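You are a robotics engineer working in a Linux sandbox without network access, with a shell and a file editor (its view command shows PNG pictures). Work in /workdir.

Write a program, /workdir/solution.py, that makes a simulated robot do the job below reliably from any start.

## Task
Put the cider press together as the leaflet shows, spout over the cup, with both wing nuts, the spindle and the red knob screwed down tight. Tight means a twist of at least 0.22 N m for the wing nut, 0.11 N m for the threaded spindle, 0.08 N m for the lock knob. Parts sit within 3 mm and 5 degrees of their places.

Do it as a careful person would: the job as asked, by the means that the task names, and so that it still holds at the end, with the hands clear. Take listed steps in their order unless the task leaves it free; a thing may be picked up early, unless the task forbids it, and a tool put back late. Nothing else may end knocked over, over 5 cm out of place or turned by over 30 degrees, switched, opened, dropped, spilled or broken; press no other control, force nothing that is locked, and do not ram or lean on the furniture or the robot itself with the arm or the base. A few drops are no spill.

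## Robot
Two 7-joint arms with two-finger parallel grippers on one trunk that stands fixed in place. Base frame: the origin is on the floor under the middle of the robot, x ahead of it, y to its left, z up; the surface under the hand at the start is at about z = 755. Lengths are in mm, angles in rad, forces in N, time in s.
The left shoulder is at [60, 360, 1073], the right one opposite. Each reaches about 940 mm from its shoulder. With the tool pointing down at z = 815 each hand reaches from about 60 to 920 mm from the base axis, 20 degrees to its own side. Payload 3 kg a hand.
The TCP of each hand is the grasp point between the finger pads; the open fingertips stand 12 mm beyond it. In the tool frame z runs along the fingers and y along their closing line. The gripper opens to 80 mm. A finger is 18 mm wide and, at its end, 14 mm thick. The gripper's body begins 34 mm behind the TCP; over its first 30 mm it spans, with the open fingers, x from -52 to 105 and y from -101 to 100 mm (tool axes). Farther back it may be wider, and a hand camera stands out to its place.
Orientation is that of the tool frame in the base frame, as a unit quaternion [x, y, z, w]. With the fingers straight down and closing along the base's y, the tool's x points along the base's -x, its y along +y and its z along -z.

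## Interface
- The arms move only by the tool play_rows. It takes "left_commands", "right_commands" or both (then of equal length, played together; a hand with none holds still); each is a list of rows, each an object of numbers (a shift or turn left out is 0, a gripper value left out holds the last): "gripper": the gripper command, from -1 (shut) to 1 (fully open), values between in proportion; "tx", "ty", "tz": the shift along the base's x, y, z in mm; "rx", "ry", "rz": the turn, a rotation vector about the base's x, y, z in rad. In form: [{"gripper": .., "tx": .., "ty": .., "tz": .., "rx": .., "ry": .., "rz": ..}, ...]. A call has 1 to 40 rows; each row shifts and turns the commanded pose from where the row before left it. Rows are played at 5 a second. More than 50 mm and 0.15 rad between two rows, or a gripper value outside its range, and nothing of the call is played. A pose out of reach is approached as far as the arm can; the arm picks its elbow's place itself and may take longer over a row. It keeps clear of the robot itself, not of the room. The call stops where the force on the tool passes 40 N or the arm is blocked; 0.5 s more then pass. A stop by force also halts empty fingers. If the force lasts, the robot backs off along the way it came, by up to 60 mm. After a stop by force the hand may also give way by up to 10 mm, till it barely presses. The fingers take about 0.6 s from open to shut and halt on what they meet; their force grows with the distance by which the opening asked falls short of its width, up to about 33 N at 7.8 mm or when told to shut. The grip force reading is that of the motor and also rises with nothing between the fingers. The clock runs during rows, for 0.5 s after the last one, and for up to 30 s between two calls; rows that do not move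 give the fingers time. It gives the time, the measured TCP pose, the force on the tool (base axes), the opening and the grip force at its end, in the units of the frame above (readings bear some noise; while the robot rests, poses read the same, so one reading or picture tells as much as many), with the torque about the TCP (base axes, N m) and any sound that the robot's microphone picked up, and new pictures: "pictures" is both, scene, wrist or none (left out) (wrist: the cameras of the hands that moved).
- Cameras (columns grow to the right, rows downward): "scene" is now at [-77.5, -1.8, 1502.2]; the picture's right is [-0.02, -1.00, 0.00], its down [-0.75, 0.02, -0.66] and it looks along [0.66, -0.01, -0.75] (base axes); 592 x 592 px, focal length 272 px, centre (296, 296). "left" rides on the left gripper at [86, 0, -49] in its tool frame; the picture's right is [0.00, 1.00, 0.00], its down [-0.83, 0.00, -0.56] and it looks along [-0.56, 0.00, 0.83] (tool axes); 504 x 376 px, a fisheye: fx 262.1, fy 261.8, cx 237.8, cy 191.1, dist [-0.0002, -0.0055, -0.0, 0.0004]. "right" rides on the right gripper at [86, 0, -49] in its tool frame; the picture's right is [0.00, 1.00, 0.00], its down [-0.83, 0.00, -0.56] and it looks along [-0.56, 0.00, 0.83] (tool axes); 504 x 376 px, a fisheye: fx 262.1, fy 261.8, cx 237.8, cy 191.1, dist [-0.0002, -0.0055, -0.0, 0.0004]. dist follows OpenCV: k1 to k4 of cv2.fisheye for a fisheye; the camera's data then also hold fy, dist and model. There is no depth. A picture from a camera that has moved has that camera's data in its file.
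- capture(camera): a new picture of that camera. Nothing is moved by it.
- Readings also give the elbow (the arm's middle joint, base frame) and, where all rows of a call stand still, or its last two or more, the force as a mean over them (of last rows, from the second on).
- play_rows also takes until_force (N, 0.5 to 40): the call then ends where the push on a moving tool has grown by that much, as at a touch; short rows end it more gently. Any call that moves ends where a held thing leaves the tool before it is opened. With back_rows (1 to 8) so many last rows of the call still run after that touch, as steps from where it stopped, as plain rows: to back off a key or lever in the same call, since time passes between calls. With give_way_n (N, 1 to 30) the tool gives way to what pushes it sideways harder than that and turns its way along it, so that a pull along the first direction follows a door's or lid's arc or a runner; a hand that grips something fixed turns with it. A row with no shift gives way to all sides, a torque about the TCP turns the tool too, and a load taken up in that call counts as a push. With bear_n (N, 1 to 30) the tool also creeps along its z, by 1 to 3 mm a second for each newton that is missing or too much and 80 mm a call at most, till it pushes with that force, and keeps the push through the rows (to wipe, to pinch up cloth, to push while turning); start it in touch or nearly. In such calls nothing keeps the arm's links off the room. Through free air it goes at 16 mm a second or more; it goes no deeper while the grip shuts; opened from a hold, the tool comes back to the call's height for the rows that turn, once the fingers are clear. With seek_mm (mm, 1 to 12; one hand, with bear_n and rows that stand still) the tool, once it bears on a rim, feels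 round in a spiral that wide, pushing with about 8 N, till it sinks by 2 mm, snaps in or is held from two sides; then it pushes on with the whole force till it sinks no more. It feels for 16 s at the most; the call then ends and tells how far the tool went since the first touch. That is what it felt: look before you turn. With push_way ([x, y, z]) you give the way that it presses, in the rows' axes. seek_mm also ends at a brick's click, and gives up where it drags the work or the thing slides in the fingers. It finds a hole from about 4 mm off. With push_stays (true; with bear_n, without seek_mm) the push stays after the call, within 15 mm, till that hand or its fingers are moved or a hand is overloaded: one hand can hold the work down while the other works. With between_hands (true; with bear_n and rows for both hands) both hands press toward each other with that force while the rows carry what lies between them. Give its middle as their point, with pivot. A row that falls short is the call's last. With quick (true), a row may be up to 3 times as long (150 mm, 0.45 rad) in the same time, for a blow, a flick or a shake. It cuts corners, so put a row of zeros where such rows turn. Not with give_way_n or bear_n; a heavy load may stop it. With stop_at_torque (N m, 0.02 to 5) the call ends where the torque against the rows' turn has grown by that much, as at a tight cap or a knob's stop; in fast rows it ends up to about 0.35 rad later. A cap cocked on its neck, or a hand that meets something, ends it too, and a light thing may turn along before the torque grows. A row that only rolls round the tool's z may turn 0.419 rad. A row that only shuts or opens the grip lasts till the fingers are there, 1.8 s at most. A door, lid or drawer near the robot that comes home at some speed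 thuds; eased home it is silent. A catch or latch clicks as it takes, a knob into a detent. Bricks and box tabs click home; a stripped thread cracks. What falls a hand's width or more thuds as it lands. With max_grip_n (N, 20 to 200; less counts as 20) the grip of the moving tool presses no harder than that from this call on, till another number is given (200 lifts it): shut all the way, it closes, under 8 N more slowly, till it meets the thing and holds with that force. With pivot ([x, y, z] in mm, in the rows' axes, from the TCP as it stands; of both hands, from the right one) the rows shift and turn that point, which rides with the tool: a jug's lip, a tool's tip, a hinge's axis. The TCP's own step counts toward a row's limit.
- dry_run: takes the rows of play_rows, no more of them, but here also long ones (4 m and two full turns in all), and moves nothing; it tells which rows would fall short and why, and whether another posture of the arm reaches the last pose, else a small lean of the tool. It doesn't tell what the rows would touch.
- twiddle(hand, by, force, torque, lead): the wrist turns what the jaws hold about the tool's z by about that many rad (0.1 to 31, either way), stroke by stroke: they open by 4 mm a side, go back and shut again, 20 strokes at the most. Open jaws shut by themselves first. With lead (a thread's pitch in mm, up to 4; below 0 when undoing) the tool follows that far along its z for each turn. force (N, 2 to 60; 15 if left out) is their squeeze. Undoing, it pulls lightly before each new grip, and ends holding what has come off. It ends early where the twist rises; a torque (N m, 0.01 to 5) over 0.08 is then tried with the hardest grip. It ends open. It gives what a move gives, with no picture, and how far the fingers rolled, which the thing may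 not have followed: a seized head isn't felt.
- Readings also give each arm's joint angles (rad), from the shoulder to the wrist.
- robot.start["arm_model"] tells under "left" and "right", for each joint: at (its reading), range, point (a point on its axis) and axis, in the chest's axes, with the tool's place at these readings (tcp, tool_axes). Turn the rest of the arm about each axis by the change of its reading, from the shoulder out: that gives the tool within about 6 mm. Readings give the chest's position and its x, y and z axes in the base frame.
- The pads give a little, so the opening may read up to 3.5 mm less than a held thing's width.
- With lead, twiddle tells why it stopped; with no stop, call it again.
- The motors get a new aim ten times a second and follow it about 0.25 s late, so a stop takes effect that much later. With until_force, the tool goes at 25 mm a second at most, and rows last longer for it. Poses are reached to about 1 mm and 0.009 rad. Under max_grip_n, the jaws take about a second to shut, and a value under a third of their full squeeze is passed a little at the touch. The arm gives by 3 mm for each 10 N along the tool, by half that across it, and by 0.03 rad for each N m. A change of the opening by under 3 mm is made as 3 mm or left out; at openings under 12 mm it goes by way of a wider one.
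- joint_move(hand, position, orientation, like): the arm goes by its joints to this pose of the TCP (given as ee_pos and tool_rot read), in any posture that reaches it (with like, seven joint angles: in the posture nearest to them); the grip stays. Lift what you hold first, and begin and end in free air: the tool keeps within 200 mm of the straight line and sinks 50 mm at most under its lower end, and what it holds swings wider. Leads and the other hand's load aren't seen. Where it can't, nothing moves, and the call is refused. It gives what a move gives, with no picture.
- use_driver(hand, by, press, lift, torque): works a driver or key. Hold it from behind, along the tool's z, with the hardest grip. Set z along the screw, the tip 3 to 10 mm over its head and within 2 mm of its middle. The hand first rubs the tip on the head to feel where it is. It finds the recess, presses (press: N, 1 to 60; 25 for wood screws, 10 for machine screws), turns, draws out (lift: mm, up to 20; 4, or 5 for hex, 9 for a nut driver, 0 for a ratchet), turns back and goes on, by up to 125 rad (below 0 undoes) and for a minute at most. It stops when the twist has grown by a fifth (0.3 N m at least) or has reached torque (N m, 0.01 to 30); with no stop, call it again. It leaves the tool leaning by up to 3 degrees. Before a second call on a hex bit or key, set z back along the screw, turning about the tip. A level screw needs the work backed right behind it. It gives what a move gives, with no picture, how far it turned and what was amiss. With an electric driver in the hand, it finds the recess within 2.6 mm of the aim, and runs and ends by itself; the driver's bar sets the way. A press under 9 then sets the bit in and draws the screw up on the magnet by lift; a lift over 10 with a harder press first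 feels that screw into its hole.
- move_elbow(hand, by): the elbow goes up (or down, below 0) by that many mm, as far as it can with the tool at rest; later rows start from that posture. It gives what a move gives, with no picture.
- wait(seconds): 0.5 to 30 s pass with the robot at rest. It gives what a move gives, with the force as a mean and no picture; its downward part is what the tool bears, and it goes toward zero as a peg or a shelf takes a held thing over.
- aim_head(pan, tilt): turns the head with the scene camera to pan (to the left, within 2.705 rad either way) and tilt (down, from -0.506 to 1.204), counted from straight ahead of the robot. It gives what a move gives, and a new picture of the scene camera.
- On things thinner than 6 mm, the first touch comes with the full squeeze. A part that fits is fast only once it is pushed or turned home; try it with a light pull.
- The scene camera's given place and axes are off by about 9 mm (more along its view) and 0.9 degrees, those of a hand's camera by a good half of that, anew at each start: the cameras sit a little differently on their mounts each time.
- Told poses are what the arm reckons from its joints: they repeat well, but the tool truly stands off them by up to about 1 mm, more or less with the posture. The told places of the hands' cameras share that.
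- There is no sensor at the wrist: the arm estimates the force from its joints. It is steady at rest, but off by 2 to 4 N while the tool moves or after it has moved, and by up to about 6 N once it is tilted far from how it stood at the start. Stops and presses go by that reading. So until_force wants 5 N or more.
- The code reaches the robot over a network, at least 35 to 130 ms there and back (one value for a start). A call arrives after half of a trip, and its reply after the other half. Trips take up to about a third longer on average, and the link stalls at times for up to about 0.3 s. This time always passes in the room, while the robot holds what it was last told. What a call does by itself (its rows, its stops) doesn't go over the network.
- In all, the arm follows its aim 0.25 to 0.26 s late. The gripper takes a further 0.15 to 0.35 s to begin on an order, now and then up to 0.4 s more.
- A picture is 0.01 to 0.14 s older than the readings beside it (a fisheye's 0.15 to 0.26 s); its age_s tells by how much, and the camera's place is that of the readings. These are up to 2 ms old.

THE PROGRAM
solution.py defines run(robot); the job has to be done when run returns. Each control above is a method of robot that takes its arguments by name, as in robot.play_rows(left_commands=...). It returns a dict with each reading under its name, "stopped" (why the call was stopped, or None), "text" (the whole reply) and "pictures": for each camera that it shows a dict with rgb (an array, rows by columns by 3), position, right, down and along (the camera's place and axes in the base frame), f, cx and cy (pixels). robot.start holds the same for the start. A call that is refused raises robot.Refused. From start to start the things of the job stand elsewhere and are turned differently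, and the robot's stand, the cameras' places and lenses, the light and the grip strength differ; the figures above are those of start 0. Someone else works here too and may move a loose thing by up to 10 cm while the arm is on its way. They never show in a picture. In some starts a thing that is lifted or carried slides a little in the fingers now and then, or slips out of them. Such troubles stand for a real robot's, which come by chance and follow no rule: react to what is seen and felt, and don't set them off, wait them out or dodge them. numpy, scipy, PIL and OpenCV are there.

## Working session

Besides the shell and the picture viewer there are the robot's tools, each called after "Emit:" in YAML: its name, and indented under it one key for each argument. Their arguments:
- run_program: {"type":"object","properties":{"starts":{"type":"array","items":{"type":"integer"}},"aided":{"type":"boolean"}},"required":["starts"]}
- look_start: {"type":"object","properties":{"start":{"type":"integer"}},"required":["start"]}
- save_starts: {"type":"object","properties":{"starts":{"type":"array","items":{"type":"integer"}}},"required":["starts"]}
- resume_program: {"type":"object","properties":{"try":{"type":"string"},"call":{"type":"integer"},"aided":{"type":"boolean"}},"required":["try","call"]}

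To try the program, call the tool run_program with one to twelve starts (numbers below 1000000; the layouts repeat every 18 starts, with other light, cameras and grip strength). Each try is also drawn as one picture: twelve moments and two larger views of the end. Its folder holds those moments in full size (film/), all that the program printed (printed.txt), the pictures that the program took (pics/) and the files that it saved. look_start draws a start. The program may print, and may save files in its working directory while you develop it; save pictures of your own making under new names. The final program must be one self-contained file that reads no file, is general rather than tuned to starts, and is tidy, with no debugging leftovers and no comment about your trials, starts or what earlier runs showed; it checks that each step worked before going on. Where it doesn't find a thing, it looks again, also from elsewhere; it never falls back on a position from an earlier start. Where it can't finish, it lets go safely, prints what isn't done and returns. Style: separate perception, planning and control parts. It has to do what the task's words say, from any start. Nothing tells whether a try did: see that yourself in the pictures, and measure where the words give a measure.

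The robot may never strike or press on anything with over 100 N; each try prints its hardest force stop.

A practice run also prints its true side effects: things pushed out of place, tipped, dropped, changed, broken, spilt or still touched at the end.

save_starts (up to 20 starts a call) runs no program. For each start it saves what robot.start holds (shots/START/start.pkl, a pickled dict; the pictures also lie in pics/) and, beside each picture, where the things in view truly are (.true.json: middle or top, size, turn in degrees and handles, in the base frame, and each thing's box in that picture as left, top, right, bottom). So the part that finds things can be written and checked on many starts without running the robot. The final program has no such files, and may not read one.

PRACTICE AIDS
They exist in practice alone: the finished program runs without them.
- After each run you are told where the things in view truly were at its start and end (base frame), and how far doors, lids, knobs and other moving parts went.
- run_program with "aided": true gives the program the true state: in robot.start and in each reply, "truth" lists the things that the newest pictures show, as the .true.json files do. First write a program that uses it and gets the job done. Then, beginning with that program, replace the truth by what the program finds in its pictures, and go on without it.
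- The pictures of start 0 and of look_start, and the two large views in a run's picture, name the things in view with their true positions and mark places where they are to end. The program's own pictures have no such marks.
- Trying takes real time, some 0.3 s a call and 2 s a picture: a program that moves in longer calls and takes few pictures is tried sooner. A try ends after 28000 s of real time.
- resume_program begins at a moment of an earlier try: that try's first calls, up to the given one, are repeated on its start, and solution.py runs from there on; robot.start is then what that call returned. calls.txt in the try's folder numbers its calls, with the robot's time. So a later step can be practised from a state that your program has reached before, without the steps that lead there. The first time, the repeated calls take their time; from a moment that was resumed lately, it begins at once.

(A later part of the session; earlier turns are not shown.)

```bash
cd /workdir; cat src/e2_bench.py; cat src/e3_fitter.py
```

```text
# ======================================================================================
# Control: moving about the bench, and looking for things
# ======================================================================================

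class Bench:
    """Both hands, and what is known of the things before them."""

    def __init__(self, robot):
        self.link = Link(robot)
        self.hands = {side: Hand(self.link, side) for side in ("right", "left")}
        self.things = {}
        self.press = ["frame"]  # and the parts that sit on it
        self.press_lost = False
        self.unseen = PRESS_HEIGHT  # over the table; up to it there may be things that have not been found

    def other(self, hand):
        return next(other for other in self.hands.values() if other is not hand)

    @property
    def holder(self):
        """The hand that holds a part, if one does."""
        return next((hand for hand in self.hands.values() if hand.load), None)

    def nearest_hands(self, place):
        return sorted(self.hands.values(), key=lambda hand: norm(hand.arm.shoulder - place) + 40 * hand.parked)

    def room(self, hand, without=None, unseen=0.0):
        """The hand's room while the other arm is parked."""
        other = self.other(hand)
        things = {name: pose for name, pose in self.things.items() if name != without}
        return Room(hand.arm, things, other.balls(other.parking), max(unseen, self.unseen))

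    def stances(self, name):
        return [Stance(hand.side, hand.posture, self.room(hand), self.room(hand, name))
                for hand in self.nearest_hands(self.things[name][:3, 3])]

    def travel(self, hand, posture):
        other = self.other(hand)
        room = Room(hand.arm, self.things, other.balls(other.posture), self.unseen)
        path = plan_path(room, hand.posture, posture, hand.opening, hand.load and hand.load.body)
        if path is None:
            hand.arm.shunned.append(posture)
            raise Setback(f"the {hand.side} arm has no free path")
        for waypoint in path:
            unhindered(hand.swing(waypoint))

    def park(self, hand):
        if not hand.parked:
            self.travel(hand, hand.parking)

    def go(self, hand, posture):
        self.park(self.other(hand))
        self.travel(hand, posture)

    def move_press(self, frame):
        change = frame @ inverse(self.things["frame"])
        for name in self.press:
            self.things[name] = change @ self.things[name]

    def middle(self, name):
        return carry(self.things[name], shape_of(name).middle)


class Scout:
    """Takes the cameras to where they can see, and keeps the bench's knowledge up to date."""

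    SEARCH_ORDER = ("pan", "beam", "cage", "wheel", "cup", "disc", "strainer", "knob", "spindle", "nut 1", "nut 2")
    STATIONS = [(x, y, 0) for x in (-110, 110) for y in (-380, -190, 0, 190, 380)]

    def __init__(self, bench):
        self.bench, self.things = bench, bench.things

    def look_round(self, target, distance, count, hands=None, earlier=()):
        """Up to `count` pictures of the target points from different sides, by the nearest hand that can."""
        bench, pictures = self.bench, []
        for hand in hands or bench.nearest_hands(target.mean(0)):
            room = bench.room(hand, unseen=75)
            while len(pictures) < count:
                eyes = [picture.eye for picture in (*earlier, *pictures)]
                views = (plan_view(room, hand.posture, target, far, hand.opening, eyes, bodies_of(self.things))
                         for far in (distance, max(distance, 300)))
                posture = next((view for view in views if view is not None), None)
                if posture is None:
                    break
                bench.go(hand, posture)
                pictures.append(hand.look())
        return pictures

    def find_board(self):
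        link = self.bench.link
        for aim in (None, (0, 0.7), (0.45, 0.8), (-0.45, 0.8), (0, 1.05)):
            reply = link.call("aim_head", pan=aim[0], tilt=aim[1]) if aim else link.robot.start
            pictures = [Picture(reply["pictures"]["scene"], Mount())]
            board, contrast = board_contrast(pictures, (650, 0, TABLE_Z + BOARD_THICK), 450, 15,
                                             np.arange(-40, 41, 8) * DEG)
            if contrast > 0.2:
                return board_contrast(pictures, board[:3, 3], 20, 5, yaw_of(board) + np.arange(-5, 6) * DEG)[0]
        raise Setback("the board is not in sight")

    def survey(self):
        """Finds the board and the frame, sets the hands' cameras by them, and finds the loose parts."""
        bench, things, seen = self.bench, self.things, []
        things["board"] = self.find_board()
        for hand in bench.hands.values():
            half, middle = (carry(things["board"], [(-20, y * np.sign(hand.arm.shoulder[1]), 0)]) for y in (200, 0))
            pictures = self.look_round(half, 370, 3, [hand])
            pictures += self.look_round(middle, 370, 1, [hand], pictures[-1:])
            ensure(len(pictures) > 1, "the board is out of reach")
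            hand.mount.error = np.eye(4)
            board, frame = calibrate(pictures, things["board"])
            ensure(frame.sound, "the frame is not in sight")
            things.update(board=board, stands=board, frame=frame.pose)
            seen += pictures
        for name in self.SEARCH_ORDER:
            match = find_part(name, seen, things, things["board"][:3, 3], (240, 500))
            if match:
                things[name] = match.pose
        bench.unseen = 0.0

    def leads(self, name):
        """Places where a part may be: where it was last known, then what a search further afield turns up."""
        stations = carry(self.things["board"], self.STATIONS)
        if name in self.things:
            last = self.bench.middle(name)
            yield last
            stations = [last, *sorted(stations, key=lambda station: norm(station - last))]
        for station in stations:
            pictures = self.look_round(station[None], 320, 2)
            match = pictures and find_part(name, pictures, self.things, station, (170, 170))
            if match:
                self.things[name] = match.pose
                yield self.bench.middle(name)

    def locate(self, name):
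        """Measures a loose part, and the things next to it, from close by."""
        shape = shape_of(name)
        for place in self.leads(name):
            for _ in range(2):
                target = place + 0.4 * shape.radius * np.array([X, -X, Y, -Y, Z / 4])
                pictures = self.look_round(target, 150 + 1.1 * shape.radius, 2)
                match = pictures and find_part(name, pictures, self.things, place, (120, 120))
                if not match:
                    break
                self.things[name] = match.pose
                if norm(self.bench.middle(name) - place) < 40:
                    self.renew_neighbours(name, pictures)
                    return
                place = self.bench.middle(name)
        raise Setback(f"the {name} is not to be found")

    def renew_neighbours(self, name, pictures):
        bench, things = self.bench, self.things
        for other in self.SEARCH_ORDER:
            if other == name or other in bench.press or other not in things:
                continue
            if norm(bench.middle(other) - bench.middle(name)) < shape_of(name).radius + shape_of(other).radius + 45:
                match = track(other, pictures, things, (3, 3, 1, 0.05, 0.05, 0.1))
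                if not match.sound and match.seen > 0.25:
                    match = find_part(other, pictures, things, bench.middle(other), (120, 120))
                if match and match.sound:
                    things[other] = match.pose

    def measure_press(self, pictures, at):
        match = track_press(pictures, self.things, self.bench.press, at)
        self.bench.press_lost = match.edges < 0.27
        ensure(not self.bench.press_lost, "the press is not where it was")
        self.bench.move_press(match.pose)

    def find_press(self):
        """Searches for the press from high above, with a hand that is free."""
        bench, things = self.bench, self.things
        place, bench.unseen = things["frame"][:3, 3], PRESS_HEIGHT
        hands = [hand for hand in bench.nearest_hands(place) if not hand.load]
        pictures = self.look_round(place[None] + 60 * Z, 380, 3, hands)
        bench.unseen = 0.0
        ensure(pictures, "the press cannot be looked at")
        views = [View(picture, SHAPES["frame"], things, bench.press) for picture in pictures]
        match = search_frame(views, things["board"], things["frame"])
        if match.edges > 0.2:
            bench.move_press(match.pose)
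        self.measure_press(pictures, things["frame"][:3, 3])

    def measure_load(self, hand):
        """Looks at the part in a hand; gives the picture, in which that part hides what is behind it."""
        load, picture = hand.load, hand.look()
        ensure(still_held(hand), f"the {load.name} has slipped out")
        match = find_held(load.name, picture, self.things, load.held)
        if match.edges > 0.2:
            load.held = inverse(picture.tool) @ match.pose
        picture.blockers.append((shape_of(load.name), picture.tool @ load.held))
        return picture

    def misfit(self, name, pictures, depth):
        """Measures a part that has been put on the press; gives how far it is off its seat in mm and in rad."""
        things, seat = self.things, SEATS[name]
        self.measure_press(pictures, self.bench.middle(name))
        if seat.pitch:  # the thread centres the part: what is in doubt is how far down it is, and how it is turned
            turns = np.arange(6 if kind_of(name) == "nut" else 1) * 30 * DEG
            changes = [shift(0, 0, depth - down) @ turn(Z, angle)
                       for down in np.linspace(0, seat.travel, 4) for angle in turns]
            match = track(name, pictures, things, (0.7, 0.7, 2, 0.02, 0.02, 0.2), changes)
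        else:
            match = track(name, pictures, things, (2, 2, 1, 0.05, 0.05, 0.2))
        if not match.sound:
            return np.inf, np.inf
        things[name] = match.pose
        return off_seat(name, things, depth)

    def is_seated(self, name, hand, depth=0.0):
        """Whether a part sits in its place, `depth` down its thread; in doubt it is also seen from elsewhere."""
        expected, pictures = inverse(self.things["frame"]) @ self.things[name], [hand.look()]
        for more in (0, 2):
            self.things[name] = self.things["frame"] @ expected
            pictures += self.look_round(self.bench.middle(name)[None], 190, more, [hand], pictures)
            distance, angle = self.misfit(name, pictures, depth)
            if distance < (2.8 if more else 2.0) and angle < (6 if more else 4.5) * DEG:
                return True
        return False


def still_held(hand):
    return hand.opening > max(hand.load.width - 12, 0.45 * hand.load.width)


# ======================================================================================
# Control: taking, seating and screwing the parts
# ======================================================================================

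NUT_TWIST, SLIP_TWIST = 0.55, 0.12  # in N m, as the arm reads them


class Fitter:
    """The handwork. Each step checks its result and raises a Setback if that is not as it should be."""

    def __init__(self, bench, scout):
        self.bench, self.scout, self.things = bench, scout, bench.things
        self.failed = []  # tool poses at which the part in question could not be taken

    def approach(self, hand, name, plan):
        """Takes the fingers near a part for a grasp or a drag, following it by sight; gives the pose to go on to."""
        things = self.things
        aim = inverse(things[name]) @ plan.tool
        hand.grip(plan.opening)
        self.failed.append(plan.tool)
        self.bench.go(hand, plan.posture)
        for back in (30, 0):
            match = track(name, [hand.look()], things, (3, 3, 0.5, 0.01, 0.01, 0.04))
            ensure(match.credible and norm(match.pose[:3, 3] - things[name][:3, 3]) < 8, f"the {name} has moved")
            things[name] = match.pose
            if back:
                unhindered(hand.line(things[name] @ aim @ shift(0, 0, -back), 120))
        return things[name] @ aim

    def close_on(self, hand, name, grasp):
        """Shuts the fingers on a part; gives its pose in the hand."""
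        goal = self.approach(hand, name, grasp)
        grazing = self.bench.room(hand).tip_gap(grasp.tool, grasp.opening) < 1.5
        touched = hand.line(moved(goal, -2.5 * grazing * Z), until_force=7)
        ensure(norm(hand.pose[:3, 3] - goal[:3, 3]) < 3.5, f"the fingers met something on the way to the {name}")
        if touched and grazing:
            hand.slide(0.7 * Z)
        if hand.grip(0):  # a part that is wedged against the ground needs room to turn between the pads
            hand.slide(1.5 * Z)
            unhindered(hand.grip(0))
        ensure(-4.5 < hand.opening - grasp.width < 4 and hand.opening > 1.5, f"the fingers missed the {name}")
        short = (inverse(hand.pose) @ goal)[:3, 3]
        return moved(grasp.held, short * (1, 0, 1))

    def fetch(self, name):
        bench = self.bench
        self.scout.locate(name)
        if (np.array(off_seat(name, self.things)) < (2.5, 5 * DEG)).all():
            return self.note_seated(name)
        choice = choose_grasp(name, self.things, bench.stances(name), self.failed)
        if choice is None:
            return self.drag(name)
        stance, grasp, for_seat = choice
        hand = bench.hands[stance.side]
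        held = self.close_on(hand, name, grasp)
        hand.load = Load(name, held, hand.opening, grasp.opening, for_seat, self.things.pop(name))
        for step in grasp.way_out:
            unhindered(hand.slide(step, 100))
        self.scout.measure_load(hand)
        self.failed.clear()

    def drag(self, name):
        """Draws a part out of a corner in which it cannot be grasped."""
        self.failed.clear()
        drags = [(plan_drag(stance, name, self.things[name]), stance.side) for stance in self.bench.stances(name)]
        drag, side = min(drags, key=lambda option: option[0].cost if option[0] else np.inf)
        ensure(drag, f"the {name} cannot be grasped as it lies")
        hand = self.bench.hands[side]
        goal = self.approach(hand, name, drag)
        unhindered(hand.line(moved(goal, 3 * Z), until_force=7))
        ensure(hand.slide(-18 * Z, until_force=6), f"the finger missed the {name}")
        hand.slide(-2 * Z)
        stopped = hand.slide(drag.way, 25)
        self.things[name] = moved(self.things[name], (hand.pose - goal)[:3, 3] * (1, 1, 0))
        hand.slide(7 * Z)
        unhindered(hand.slide(-APPROACH * hand.pose[:3, 2], 120) or stopped)

    def let_go(self, hand):
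        load, hand.load = hand.load, None
        self.things[load.name] = hand.pose @ load.held
        hand.grip(load.opening)
        unhindered(hand.slide(-RETREAT * hand.pose[:3, 2], 120))

    def lay_down(self, hand):
        """Puts the held part on a free spot of the board."""
        bench, load = self.bench, hand.load
        room, shoulders = bench.room(hand), [each.arm.shoulder for each in bench.hands.values()]
        attitudes = load.lay, DOWN @ load.held, hand.pose @ load.held
        spots = (resting_poses(room, load.name, attitude, self.things["board"], shoulders, count)
                 for count in (6, 40) for attitude in attitudes)
        settings = (best_setting(room, poses, load.held, load.opening, HOVER, hand.posture) for poses in spots)
        setting = next(filter(None, settings), None)
        ensure(setting, f"there is nowhere to put the {load.name} down")
        bench.go(hand, setting.posture)
        ensure(still_held(hand), f"the {load.name} has slipped out")
        hand.line(moved(setting.part @ inverse(load.held), -10 * Z), until_force=6)
        self.let_go(hand)

    def peek(self, hand):
        """Measures the press from beside it, for a part that hides it when it is held right over it."""
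        here, seat = hand.pose, seat_of(hand.load.name, self.things)
        sides = [moved(here, by * here[:3, 1]) for by in (110, -110)]
        sides = [side for side in sides if hand.arm.follow(hand.posture, side) is not None]
        ensure(sides, f"the seat of the {hand.load.name} cannot be looked at")
        unhindered(hand.line(min(sides, key=lambda side: norm(side[:3, 3] - hand.arm.shoulder))))
        self.scout.measure_press([self.scout.measure_load(hand)], seat[:3, 3])
        unhindered(hand.line(here))

    def aim(self, hand):
        """Measures the held part and its seat in one picture; gives the tool pose that brings them together."""
        name, things = hand.load.name, self.things
        seat, picture = SEATS[name], self.scout.measure_load(hand)
        if not seat.hidden:
            self.scout.measure_press([picture], seat_of(name, things)[:3, 3])
            match = track(seat.host, [picture], things, (0.7, 0.7, 0.05, 0.001, 0.001, 0.004))
            if match.edges > 0.3:
                things[seat.host] = match.pose
        return seating_tool(hand.pose, hand.load.held, seat_of(name, things), seat.period)

    def hover(self, hand):
        """Brings the held part right over its seat; gives the tool pose that seats it."""
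        bench, load = self.bench, hand.load
        lead_in = SEATS[load.name].lead_in
        for _ in range(3):
            setting = best_setting(bench.room(hand), seat_poses(load.name, self.things), load.held, load.opening,
                                   lead_in + HOVER, hand.posture)
            load.for_seat = setting is not None
            ensure(setting, f"the {load.name} cannot be seated as it is held")
            bench.go(hand, setting.posture)
            if SEATS[load.name].hidden:
                self.peek(hand)
            goal = self.aim(hand)
            if norm((goal - hand.pose)[:2, 3]) < 10 and norm(rotation_between(hand.pose, goal)) < 10 * DEG:
                break
        else:
            raise Setback(f"the {load.name} does not lie still in the hand")
        for height in (10, 6, 4):
            unhindered(hand.line(moved(goal, (lead_in + height) * Z), 60))
            goal = self.aim(hand)
            if norm((goal - hand.pose)[:2, 3]) < 0.5 and norm(rotation_between(hand.pose, goal)) < 1 * DEG:
                break
        else:
            unhindered(hand.line(moved(goal, (lead_in + 2.5) * Z), 60))
        return goal

    def insert(self, hand, goal):
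        """Lowers the held part till it rests or leaves the fingers, feeling for the way in if it is held up."""
        name = hand.load.name

        def held_up():
            return still_held(hand) and hand.pose[2, 3] - goal[2, 3] > (4.5 if SEATS[name].pitch else 2.5)

        def lower():
            hand.slide((goal[2, 3] - 5 - hand.pose[2, 3]) * Z, until_force=6)

        lower()
        for _ in range(2):
            if held_up():
                hand.rows([np.zeros(6)] * 2, bear_n=8, seek_mm=4, push_way=[0, 0, -1])
            if held_up():
                lower()
        ensure(not held_up(), f"the {name} does not go in")

    def seat(self, hand):
        name = hand.load.name
        hand.load.tries += 1
        self.insert(hand, self.hover(hand))
        self.let_go(hand)
        self.things[name] = on_seat(name, self.things)
        ensure(self.scout.is_seated(name, hand), f"the {name} is not in its place")
        self.note_seated(name)

    def note_seated(self, name):
        self.things[name] = on_seat(name, self.things, SEATS[name].pitch == 0)
        self.bench.press.append(name)

    def screw(self, name):
        bench, things, turning = self.bench, self.things, TURNINGS[kind_of(name)]
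        plans = [(*turning_posture(hand.arm, name, things[name]), hand) for hand in bench.hands.values()]
        posture, cost, hand = min(plans, key=lambda plan: plan[1] + plan[2].parked)
        ensure(np.isfinite(cost), f"the {name} is out of reach for screwing")
        hand.grip(turning.opening)
        bench.go(hand, posture)
        for _ in range(2):
            self.scout.measure_press([hand.look()], things[name][:3, 3])
            over = carry(things[name], (0, 0, turning.height + HOVER))
            unhindered(hand.line(pose_of((aligning(hand.pose[:3, 2], -Z) @ hand.pose)[:3, :3], over), 60))
        unhindered(hand.roll(hand.stroke_left))
        idle = hand.twist
        across = (yaw_of(things[name]) - yaw_of(hand.pose)) % np.pi
        unhindered(hand.roll(-(across if kind_of(name) == "nut" else turning.stroke)))
        ensure(not hand.slide(-HOVER * Z, until_force=8), f"the fingers met something on the way to the {name}")
        if kind_of(name) == "nut":
            self.tighten_winged(hand, name, idle)
        else:
            self.tighten_round(hand, name)
        hand.grip(turning.opening)
        things[name] = on_seat(name, things) @ shift(0, 0, -SEATS[name].travel)
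        unhindered(hand.slide(45 * Z, 120))
        ensure(self.scout.is_seated(name, hand, SEATS[name].travel), f"the {name} is not all the way down")

    def strokes(self, hand, name, count):
        """Turns a part clockwise; gives after each stroke, with the fingers still shut, whether torque stopped it."""
        seat, turning = SEATS[name], TURNINGS[kind_of(name)]
        rest = np.clip((self.things[name] - seat_of(name, self.things))[2, 3] + seat.travel, 0, seat.travel)
        for k in range(count):
            if k:
                hand.grip(turning.opening)
                unhindered(hand.roll(hand.stroke_left - turning.stroke))
            unhindered(hand.grip(0))
            ensure(hand.opening > turning.width - 5, f"the fingers missed the {name}")
            sink = min(seat.pitch * hand.stroke_left / (2 * np.pi), rest)
            rest -= sink
            yield bool(hand.roll(hand.stroke_left, sink, stop_at_torque=0.6))

    def tighten_winged(self, hand, name, idle):
        """Screws a nut on till its twist rises, then draws it tight in small steps."""
        twists = [idle]
        for stopped in self.strokes(hand, name, strokes_needed(name) + 6):
            free = np.median(twists)
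            for _ in range(int((hand.stroke_left + 0.6) / (4 * DEG)) if stopped or hand.twist > free + 0.2 else 0):
                if hand.twist < free + NUT_TWIST:
                    unhindered(hand.roll(4 * DEG))
            if hand.twist >= free + NUT_TWIST:
                self.things[name] = shift(*self.things[name][:3, 3]) @ turn(Z, yaw_of(hand.pose) + 0.8)
                return
            twists.append(hand.twist)
        raise Setback(f"the {name} does not draw tight")

    def tighten_round(self, hand, name):
        """Screws a round part down its whole thread, and on till the pads have twice been felt to slip on it."""
        needed, slips = strokes_needed(name), 0
        for k, stopped in enumerate(self.strokes(hand, name, needed + 9), 1):
            if k >= needed:
                loaded = hand.twist
                hand.grip(TURNINGS[kind_of(name)].opening)
                slips += stopped or loaded - hand.twist > SLIP_TWIST
            if slips == 2:
                return
        raise Setback(f"the {name} does not draw tight")

    def draw_frame(self, place):
        """Draws the frame toward a place by its lip; gives whether it was there already."""
        bench, things = self.bench, self.things
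        pull = (place - things["frame"][:3, 3]) * (1, 1, 0)
        if norm(pull) < 7:
            return True
        for stance in bench.stances("frame"):
            grasp = best_grasp(stance, proper_grasps(stance.room, "frame", things["frame"]), [[pull]], lambda _: 0)
            if grasp:
                hand = bench.hands[stance.side]
                held = self.close_on(hand, "frame", grasp)
                stopped = hand.slide(pull, 25)
                things["frame"] = righted(hand.pose @ held, GRIPS["frame"].contact)
                hand.grip(grasp.opening)
                unhindered(hand.slide(-APPROACH * hand.pose[:3, 2], 120) or stopped)
                self.scout.measure_press([hand.look()], things["frame"][:3, 3])
                return False
        raise Setback("the frame cannot be grasped")

    def recover(self):
        """Brings the hands into free air after a setback, and notes a part that has slipped out."""
        for hand in self.bench.hands.values():
            if hand.load and not still_held(hand):
                load, hand.load = hand.load, None
                self.things[load.name] = hand.pose @ load.held
                self.things[load.name][2, 3] = self.things["board"][2, 3] + 10
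            if hand.parked:
                continue
            if not hand.load:
                hand.grip(min(hand.opening + 14, WIDE_OPEN) if hand.reading("finger_force") > 8 else hand.opening)
            room = self.bench.room(hand)
            for _ in range(5):
                if room.gap(hand.posture, hand.opening, hand.load and hand.load.body) > 15:
                    break
                hand.slide(22 * (Z if hand.load else -hand.pose[:3, 2]), 100)
```

```bash
cd /workdir; cat src/d1_arm.py
```

```text
# ======================================================================================
# Planning: the arms' kinematics, room to move, and paths
# ======================================================================================

class Arm:
    """Kinematics of one arm. All methods take any number of postures at once."""

    EASY = np.array([0.1, 0.0, 0.0, 1.9, 0.0, 1.3, -0.8])
    PULL = np.array([0.10, 0.05, 0.25, 0.0, 0.15, 0.03, 0.03])
    BALL_RADII = np.array([75, 70, 70, 72, 72, 70, 68, 68, 68, 58, 58, 53, 45], float)

    def __init__(self, start, side):
        model = start["arm_model"][side]
        chest = pose_of(Rotation.from_matrix(np.array(start["chest axes"]).T).as_matrix(), start["chest position"])
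        self.at = np.array(model["at"])
        self.points = carry(chest, model["point"])
        self.axes = unit(np.array(model["axis"]) @ chest[:3, :3].T)
        self.tool_at = chest @ pose_of(Rotation.from_matrix(np.array(model["tool_axes"]).T).as_matrix(), model["tcp"])
        self.low, self.high = np.array(model["range"]).T + [[0.08], [-0.08]]
        self.low[3], self.low[5] = 0.68, -0.25  # short of a straight elbow and of a folded wrist
        self.skews = np.array([np.cross(np.eye(3), a) for a in self.axes])
        self.shoulder = self.points[0]
        self.shunned = []  # postures to which no path was found
        self.clockwise = np.sign(self.axes[6] @ self.tool_at[:3, 2])  # the last joint's sense when it screws down
        self.stroke_end = (self.high if self.clockwise > 0 else self.low)[6] - 0.7 * self.clockwise

    def links(self, q):
        """How each link has moved from where the model gives it."""
        change = (np.asarray(q) - self.at)[..., None, None]
        steps = np.zeros(change.shape[:-2] + (4, 4))
        steps[..., :3, :3] = np.eye(3) + np.sin(change) * self.skews + (1 - np.cos(change)) * (self.skews @ self.skews)
        steps[..., :3, 3] = self.points - np.einsum("...ij,...j->...i", steps[..., :3, :3], self.points)
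        steps[..., 3, 3] = 1
        for k in range(1, 7):
            steps[..., k, :, :] = steps[..., k - 1, :, :] @ steps[..., k, :, :]
        return steps

    def joints(self, q):
        """A point on each joint's axis, the axes, and the tool's pose."""
        links = self.links(q)
        turned = links[..., :3, :3]
        return (np.einsum("...ij,...j->...i", turned, self.points) + links[..., :3, 3],
                np.einsum("...ij,...j->...i", turned, self.axes), links[..., 6, :, :] @ self.tool_at)

    def tool(self, q):
        return self.joints(q)[2]

    def balls(self, q):
        """Middles of the balls that cover the arm from the shoulder to the wrist."""
        points, axes, tool = self.joints(q)
        shoulder, upper, elbow, wrist, last = (points[..., k, :] for k in (1, 2, 3, 5, 6))
        pin = axes[..., 5, :]
        along = unit(wrist - elbow)
        forearm = axes[..., 4, :] * np.sign((axes[..., 4, :] * along).sum(-1, keepdims=True))
        return np.stack([shoulder, (2 * shoulder + upper) / 3, (shoulder + 2 * upper) / 3, upper, elbow,
                         wrist - 330 * forearm, wrist - 230 * forearm, wrist - 115 * forearm, wrist,
                         wrist + 65 * pin, wrist - 65 * pin, last, last - 40 * tool[..., :3, 2]], -2)

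    def strain(self, q):
        """How awkward a posture is: near a joint's limit or far from the easy one."""
        limits = np.exp((self.low - q) / 0.2) + np.exp((q - self.high) / 0.2)
        return (self.PULL * (q - self.EASY) ** 2 + limits).sum(-1)

    def solve(self, goals, seeds, ease=1.0, rounds=45):
        """Postures that reach the tool poses, from these seeds, and whether each does."""
        q = np.array(seeds, float)
        for k in range(rounds):
            points, axes, tool = self.joints(q)
            miss = np.c_[(goals[:, :3, 3] - tool[:, :3, 3]) / 300,
                         Rotation.from_matrix(goals[:, :3, :3] @ tool[:, :3, :3].transpose(0, 2, 1)).as_rotvec()]
            slopes = np.concatenate([np.cross(axes, tool[:, None, :3, 3] - points) / 300, axes], -1)
            low, high = np.exp((self.low - q) / 0.2), np.exp((q - self.high) / 0.2)
            relax = -ease * (k < rounds - 6) * (2 * self.PULL * (q - self.EASY) + (high - low) / 0.2)
            give = 1 / (1 + 12 * (low + high))
            relax *= 0.6 * give
            weighed = slopes * give[..., None]
            lack = miss - np.einsum("nj,njk->nk", relax, slopes)
            pull = np.linalg.solve(slopes.transpose(0, 2, 1) @ weighed + 2e-4 * np.eye(6), lack[..., None])
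            step = relax + (weighed @ pull)[..., 0]
            q = np.clip(q + step / np.maximum(1, abs(step).max(1, keepdims=True) / 0.4), self.low, self.high)
        return q, norm(miss) < 0.003

    def effort(self, first, last):
        """About how many seconds a move between postures takes."""
        way = norm(self.tool(first)[..., :3, 3] - self.tool(last)[..., :3, 3])
        return way / 200 + norm((last - first) * (1, 1, 1, 1, 1, 1, 0.6))

    def postures(self, goals, now=None):
        """The easiest posture for each tool pose and its cost, which is infinite where it is out of reach."""
        goals = np.asarray(goals).reshape(-1, 4, 4)
        best, strains = np.tile(self.EASY, (len(goals), 1)), np.full(len(goals), np.inf)
        near = np.flatnonzero(norm(goals[:, :3, 3] - 207 * goals[:, :3, 2] - self.shoulder) < 805)
        if len(near):
            seeds = self.EASY + [(0, 0, 0, 0, bend, 0, roll) for bend, roll in
                                 ((0, -1.6), (0, 1.6), (1.3, -1.4), (1.3, 1.4), (-1.3, -1.4), (-1.3, 1.4))]
            q, reached = self.solve(np.repeat(goals[near], len(seeds), 0), np.tile(seeds, (len(near), 1)))
            strain = self.strain(q) + (0 if now is None else 0.4 * self.effort(now, q))
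            strain += sum(30 * (abs(q - posture).max(1) < 0.3) for posture in self.shunned)
            strain = np.where(reached, strain, np.inf).reshape(len(near), -1)
            pick = strain.argmin(1)
            best[near], strains[near] = q.reshape(len(near), -1, 7)[np.arange(len(near)), pick], strain.min(1)
        return best, strains

    def follow(self, q, goal):
        """The posture that a straight move from q to the tool pose ends in, or None."""
        found, reached = self.solve(goal[None], [q], ease=0, rounds=15)
        return found[0] if reached[0] and abs(found[0] - q).max() < 1.3 else None


def box_distances(points, boxes):
    """Distance of each box (rows) from each point (columns); negative inside."""
    low, high = boxes.astype(np.float32).transpose(1, 2, 0)[..., None]
    points = np.ascontiguousarray(points.T, np.float32)[:, None]
    beyond = np.maximum(low - points, points - high)
    return np.sqrt((np.maximum(beyond, 0) ** 2).sum(0)) + np.minimum(beyond.max(0), 0)


UNIT_OUTLINE = np.array([p for p in itertools.product(np.linspace(0, 1, 4), repeat=3)
                         if sum(v in (0, 1) for v in p) >= 2])


def box_outlines(boxes):
    """Points along the edges of each box."""
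    return (boxes[:, None, 0] + UNIT_OUTLINE * (boxes[:, 1] - boxes[:, 0])[:, None]).reshape(-1, 3)


class Room:
    """What an arm has to keep clear of: table, board, the things on them, the leaflet and the robot itself."""

    FAR = 60.0
    LEAFLET = np.array([[(255, -20, -50), (600, 470, 90)], [(280, -20, -50), (600, 470, 180)],
                        [(305, -20, -50), (600, 470, 265)]], float)

    def __init__(self, arm, things, other_balls, unseen=0.0):
        """`unseen` is the height over the table up to which there may be things that are not listed."""
        self.arm, self.other_balls = arm, other_balls
        self.floor = things["board"][2, 3] - BOARD_THICK + unseen
        self.from_board = inverse(things["board"])
        self.blocks = np.r_[[[(*-BOARD_HALF, -50), (*BOARD_HALF, 0)]], self.LEAFLET]
        clouds = [carry(pose, shape_of(name).cloud) for name, pose in things.items() if name != "board"]
        self.cloud = np.concatenate(clouds + [[(0, 0, 0)]])
        self.tree, self.squares = cKDTree(self.cloud), (self.cloud ** 2).sum(1)
        self.own_balls = np.array([[*(arm.shoulder - drop * Z), 95] for drop in (0, 100, 200, 290)])

    def floor_gap(self, points):
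        """Distance of each point from the table, the board, and the space behind it where the leaflet stands."""
        return np.minimum(points[:, 2] - self.floor, box_distances(carry(self.from_board, points), self.blocks).min(0))

    def tip_gap(self, tool, opening):
        """Height of the fingertips over the table, or over the board where they are near it."""
        tips = carry(tool, box_outlines(hand_boxes(opening)[:2]))
        on_board = carry(self.from_board, tips)
        near = (abs(on_board[:, :2]) < BOARD_HALF + 3).all(1)
        return min(tips[:, 2].min() - self.floor, on_board[near, 2].min(initial=np.inf))

    def hand_gaps(self, tool, opening):
        """Room round the fingers and round the rest of the hand, leaving aside the floor under the fingertips."""
        boxes = hand_boxes(opening)
        gaps = np.minimum(self.floor_gap(carry(tool, box_outlines(boxes))).reshape(len(boxes), -1).min(1), self.FAR)
        gaps[:2] = self.FAR
        middle = carry(tool, (0, 0, -60))
        local = carry(inverse(tool), self.cloud[self.squares - 2 * self.cloud @ middle < 165 ** 2 - middle @ middle])
        local = local[local[:, 2] < 35]
        if len(local):
            gaps = np.minimum(gaps, box_distances(local, boxes).min(1))
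        balls = np.r_[self.other_balls, self.own_balls]
        others = box_distances(carry(inverse(tool), balls[:, :3]), boxes).min(0) - balls[:, 3]
        return gaps[:4].min(), min(gaps[4:].min(), others.min())

    def arm_gap(self, q):
        balls, radii = self.arm.balls(q)[3:], self.arm.BALL_RADII[3:]
        gaps = np.minimum(self.floor_gap(balls), self.tree.query(balls, distance_upper_bound=150)[0])
        others = (norm(balls[:, None] - self.other_balls[:, :3]) - self.other_balls[:, 3]).min(1)
        return (np.minimum(gaps, others) - radii).min()

    def load_gap(self, shape, pose):
        points = carry(pose, shape.cloud[::3])
        return min(self.floor_gap(points).min(), self.tree.query(points, distance_upper_bound=40)[0].min())

    def gap(self, q, opening, load=None):
        """The least room round the arm, its hand and the (shape, pose in the hand) that it carries."""
        tool = self.arm.tool(q)
        gap = min(*self.hand_gaps(tool, opening), self.tip_gap(tool, opening), self.arm_gap(q))
        return min(gap, self.load_gap(load[0], tool @ load[1])) if load else gap


def plan_path(room, first, last, opening, load=None):
    """Postures to pass on the way from one to another, with straight joint moves between them; or None."""
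    ends = np.array([first, last])
    path = search_path(room, ends, detours(room, ends), opening, load, 22)
    if path is None:
        exits = [way_to_free_air(room, q, opening, load) for q in ends]
        vias = np.concatenate([*exits, detours(room, ends), detours(room, np.array([way[-1] for way in exits]))])
        path = search_path(room, ends, vias, opening, load, 13) or search_path(room, ends, vias, opening, load, 6)
    return path


def search_path(room, ends, vias, opening, load, clearance):
    """The quickest path by way of some of the vias that keeps the clearance, but for near its ends; or None."""
    arm = room.arm
    end_tools, end_gaps = arm.tool(ends), np.array([room.gap(q, opening, load) for q in ends])

    def clear(a, b):
        count = int(abs(b - a).max() / 0.04 + norm(arm.tool(a)[:3, 3] - arm.tool(b)[:3, 3]) / 25) + 2
        steps = a + np.random.default_rng(0).permutation(np.linspace(0, 1, count + 1))[:, None] * (b - a)
        places = arm.tool(steps)[:, :3, 3]
        if places[:, 2].min() < arm.tool(np.array([a, b]))[:, 2, 3].min() - 40:
            return False
        away = norm(places[:, None] - end_tools[:, :3, 3])
        needed = np.minimum((end_gaps - 1.5 + 0.12 * away).min(1), clearance)
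        return all(room.gap(q, opening, load) >= need for q, need in zip(steps, needed))

    nodes = np.r_[ends, vias]
    costs = arm.effort(nodes[:, None], nodes) + 1.0
    checked = set()
    for _ in range(6 * len(nodes)):
        before = dijkstra(costs, indices=0, return_predecessors=True)[1]
        if before[1] < 0:
            return None
        chain = [1]
        while chain[0]:
            chain.insert(0, before[chain[0]])
        for a, b in zip(chain, chain[1:]):
            if (a, b) not in checked and not clear(nodes[a], nodes[b]):
                costs[a, b] = np.inf
                if b > 1 and room.gap(nodes[b], opening, load) < end_gaps.min():
                    costs[:, b] = np.inf
                break
            checked.add((a, b))
        else:
            return list(nodes[chain[1:]])
    return None


def detours(room, ends):
    """Postures above and behind the two ends of a path and its middle."""
    arm = room.arm
    seeds, goals = [], []
    for q in (*ends, ends.mean(0)):
        tool = arm.tool(q)
        inward = unit((arm.shoulder - tool[:3, 3]) * (1, 1, 0))
        heights = room.floor + np.array([110, 200, 290, 360, 440])
        for rise in heights[heights > tool[2, 3] + 25][:4] - tool[2, 3]:
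            goals += [moved(tool, rise * Z + back * inward) for back in (0, 90)]
        goals.append(moved(tool, -100 * tool[:3, 2]))
        seeds += [q] * (len(goals) - len(seeds))
    found, reached = arm.solve(np.array(goals), seeds, ease=0, rounds=15)
    upright = [np.r_[q[0], -0.3, 0, 1.9, 0, 1.6, q[6]] for q in ends]
    return np.r_[found[reached], upright]


def way_to_free_air(room, q, opening, load):
    """Postures, a short step apart, that lead upward from one by way of the most room."""
    steps = 30 * unit(np.array([step for step in itertools.product((-1, 0, 1), (-1, 0, 1), (0, 1)) if any(step)]))
    way = [q]
    for _ in range(8):
        tools = np.array([moved(room.arm.tool(way[-1]), step) for step in steps])
        found, reached = room.arm.solve(tools, [way[-1]] * len(steps), ease=0, rounds=15)
        gaps = [min(room.gap(q, opening, load), room.gap((q + way[-1]) / 2, opening, load) + 5) for q in found]
        way.append(found[np.argmax(gaps + 0.2 * steps[:, 2] - 100 * ~reached)])
    return way[1:]


DOWN = pose_of(np.diag([-1.0, 1.0, -1.0]))


def plan_view(room, posture, target, distance, opening, earlier=(), bodies=(), load=None):
    """A posture whose camera looks at the target points from another side than the earlier eyes did; or None."""
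    middle = target.mean(0)
    tools = []
    for azimuth, lean, stretch in itertools.product(np.arange(12) * 30 * DEG, (-22 * DEG, 0), (1, 1.3)):
        tool = turn(Z, azimuth) @ turn(Y, -lean) @ DOWN
        camera = tool @ CAMERA_ON_TOOL
        tools.append((moved(tool, middle - stretch * distance * camera[:3, 2] - camera[:3, 3]), stretch))
    tools, stretches = map(np.array, zip(*tools))
    postures, strains = room.arm.postures(tools, posture)
    eyes = (tools @ CAMERA_ON_TOOL)[:, :3, 3]
    costs = strains + 5 * (stretches - 1)
    for eye in earlier:
        apart = np.arccos(np.clip(unit(eyes - middle) @ unit(eye - middle), -1, 1))
        costs += 12 * np.maximum(1 - apart / (38 * DEG), 0)
    options = [k for k in np.argsort(costs) if np.isfinite(costs[k])]
    options = list(itertools.islice((k for k in options if room.gap(postures[k], opening, load) > 20), 10))
    options.sort(key=lambda k: costs[k] + 15 * hidden(target, eyes[k], bodies).mean())
    return postures[options[0]] if options else None
```

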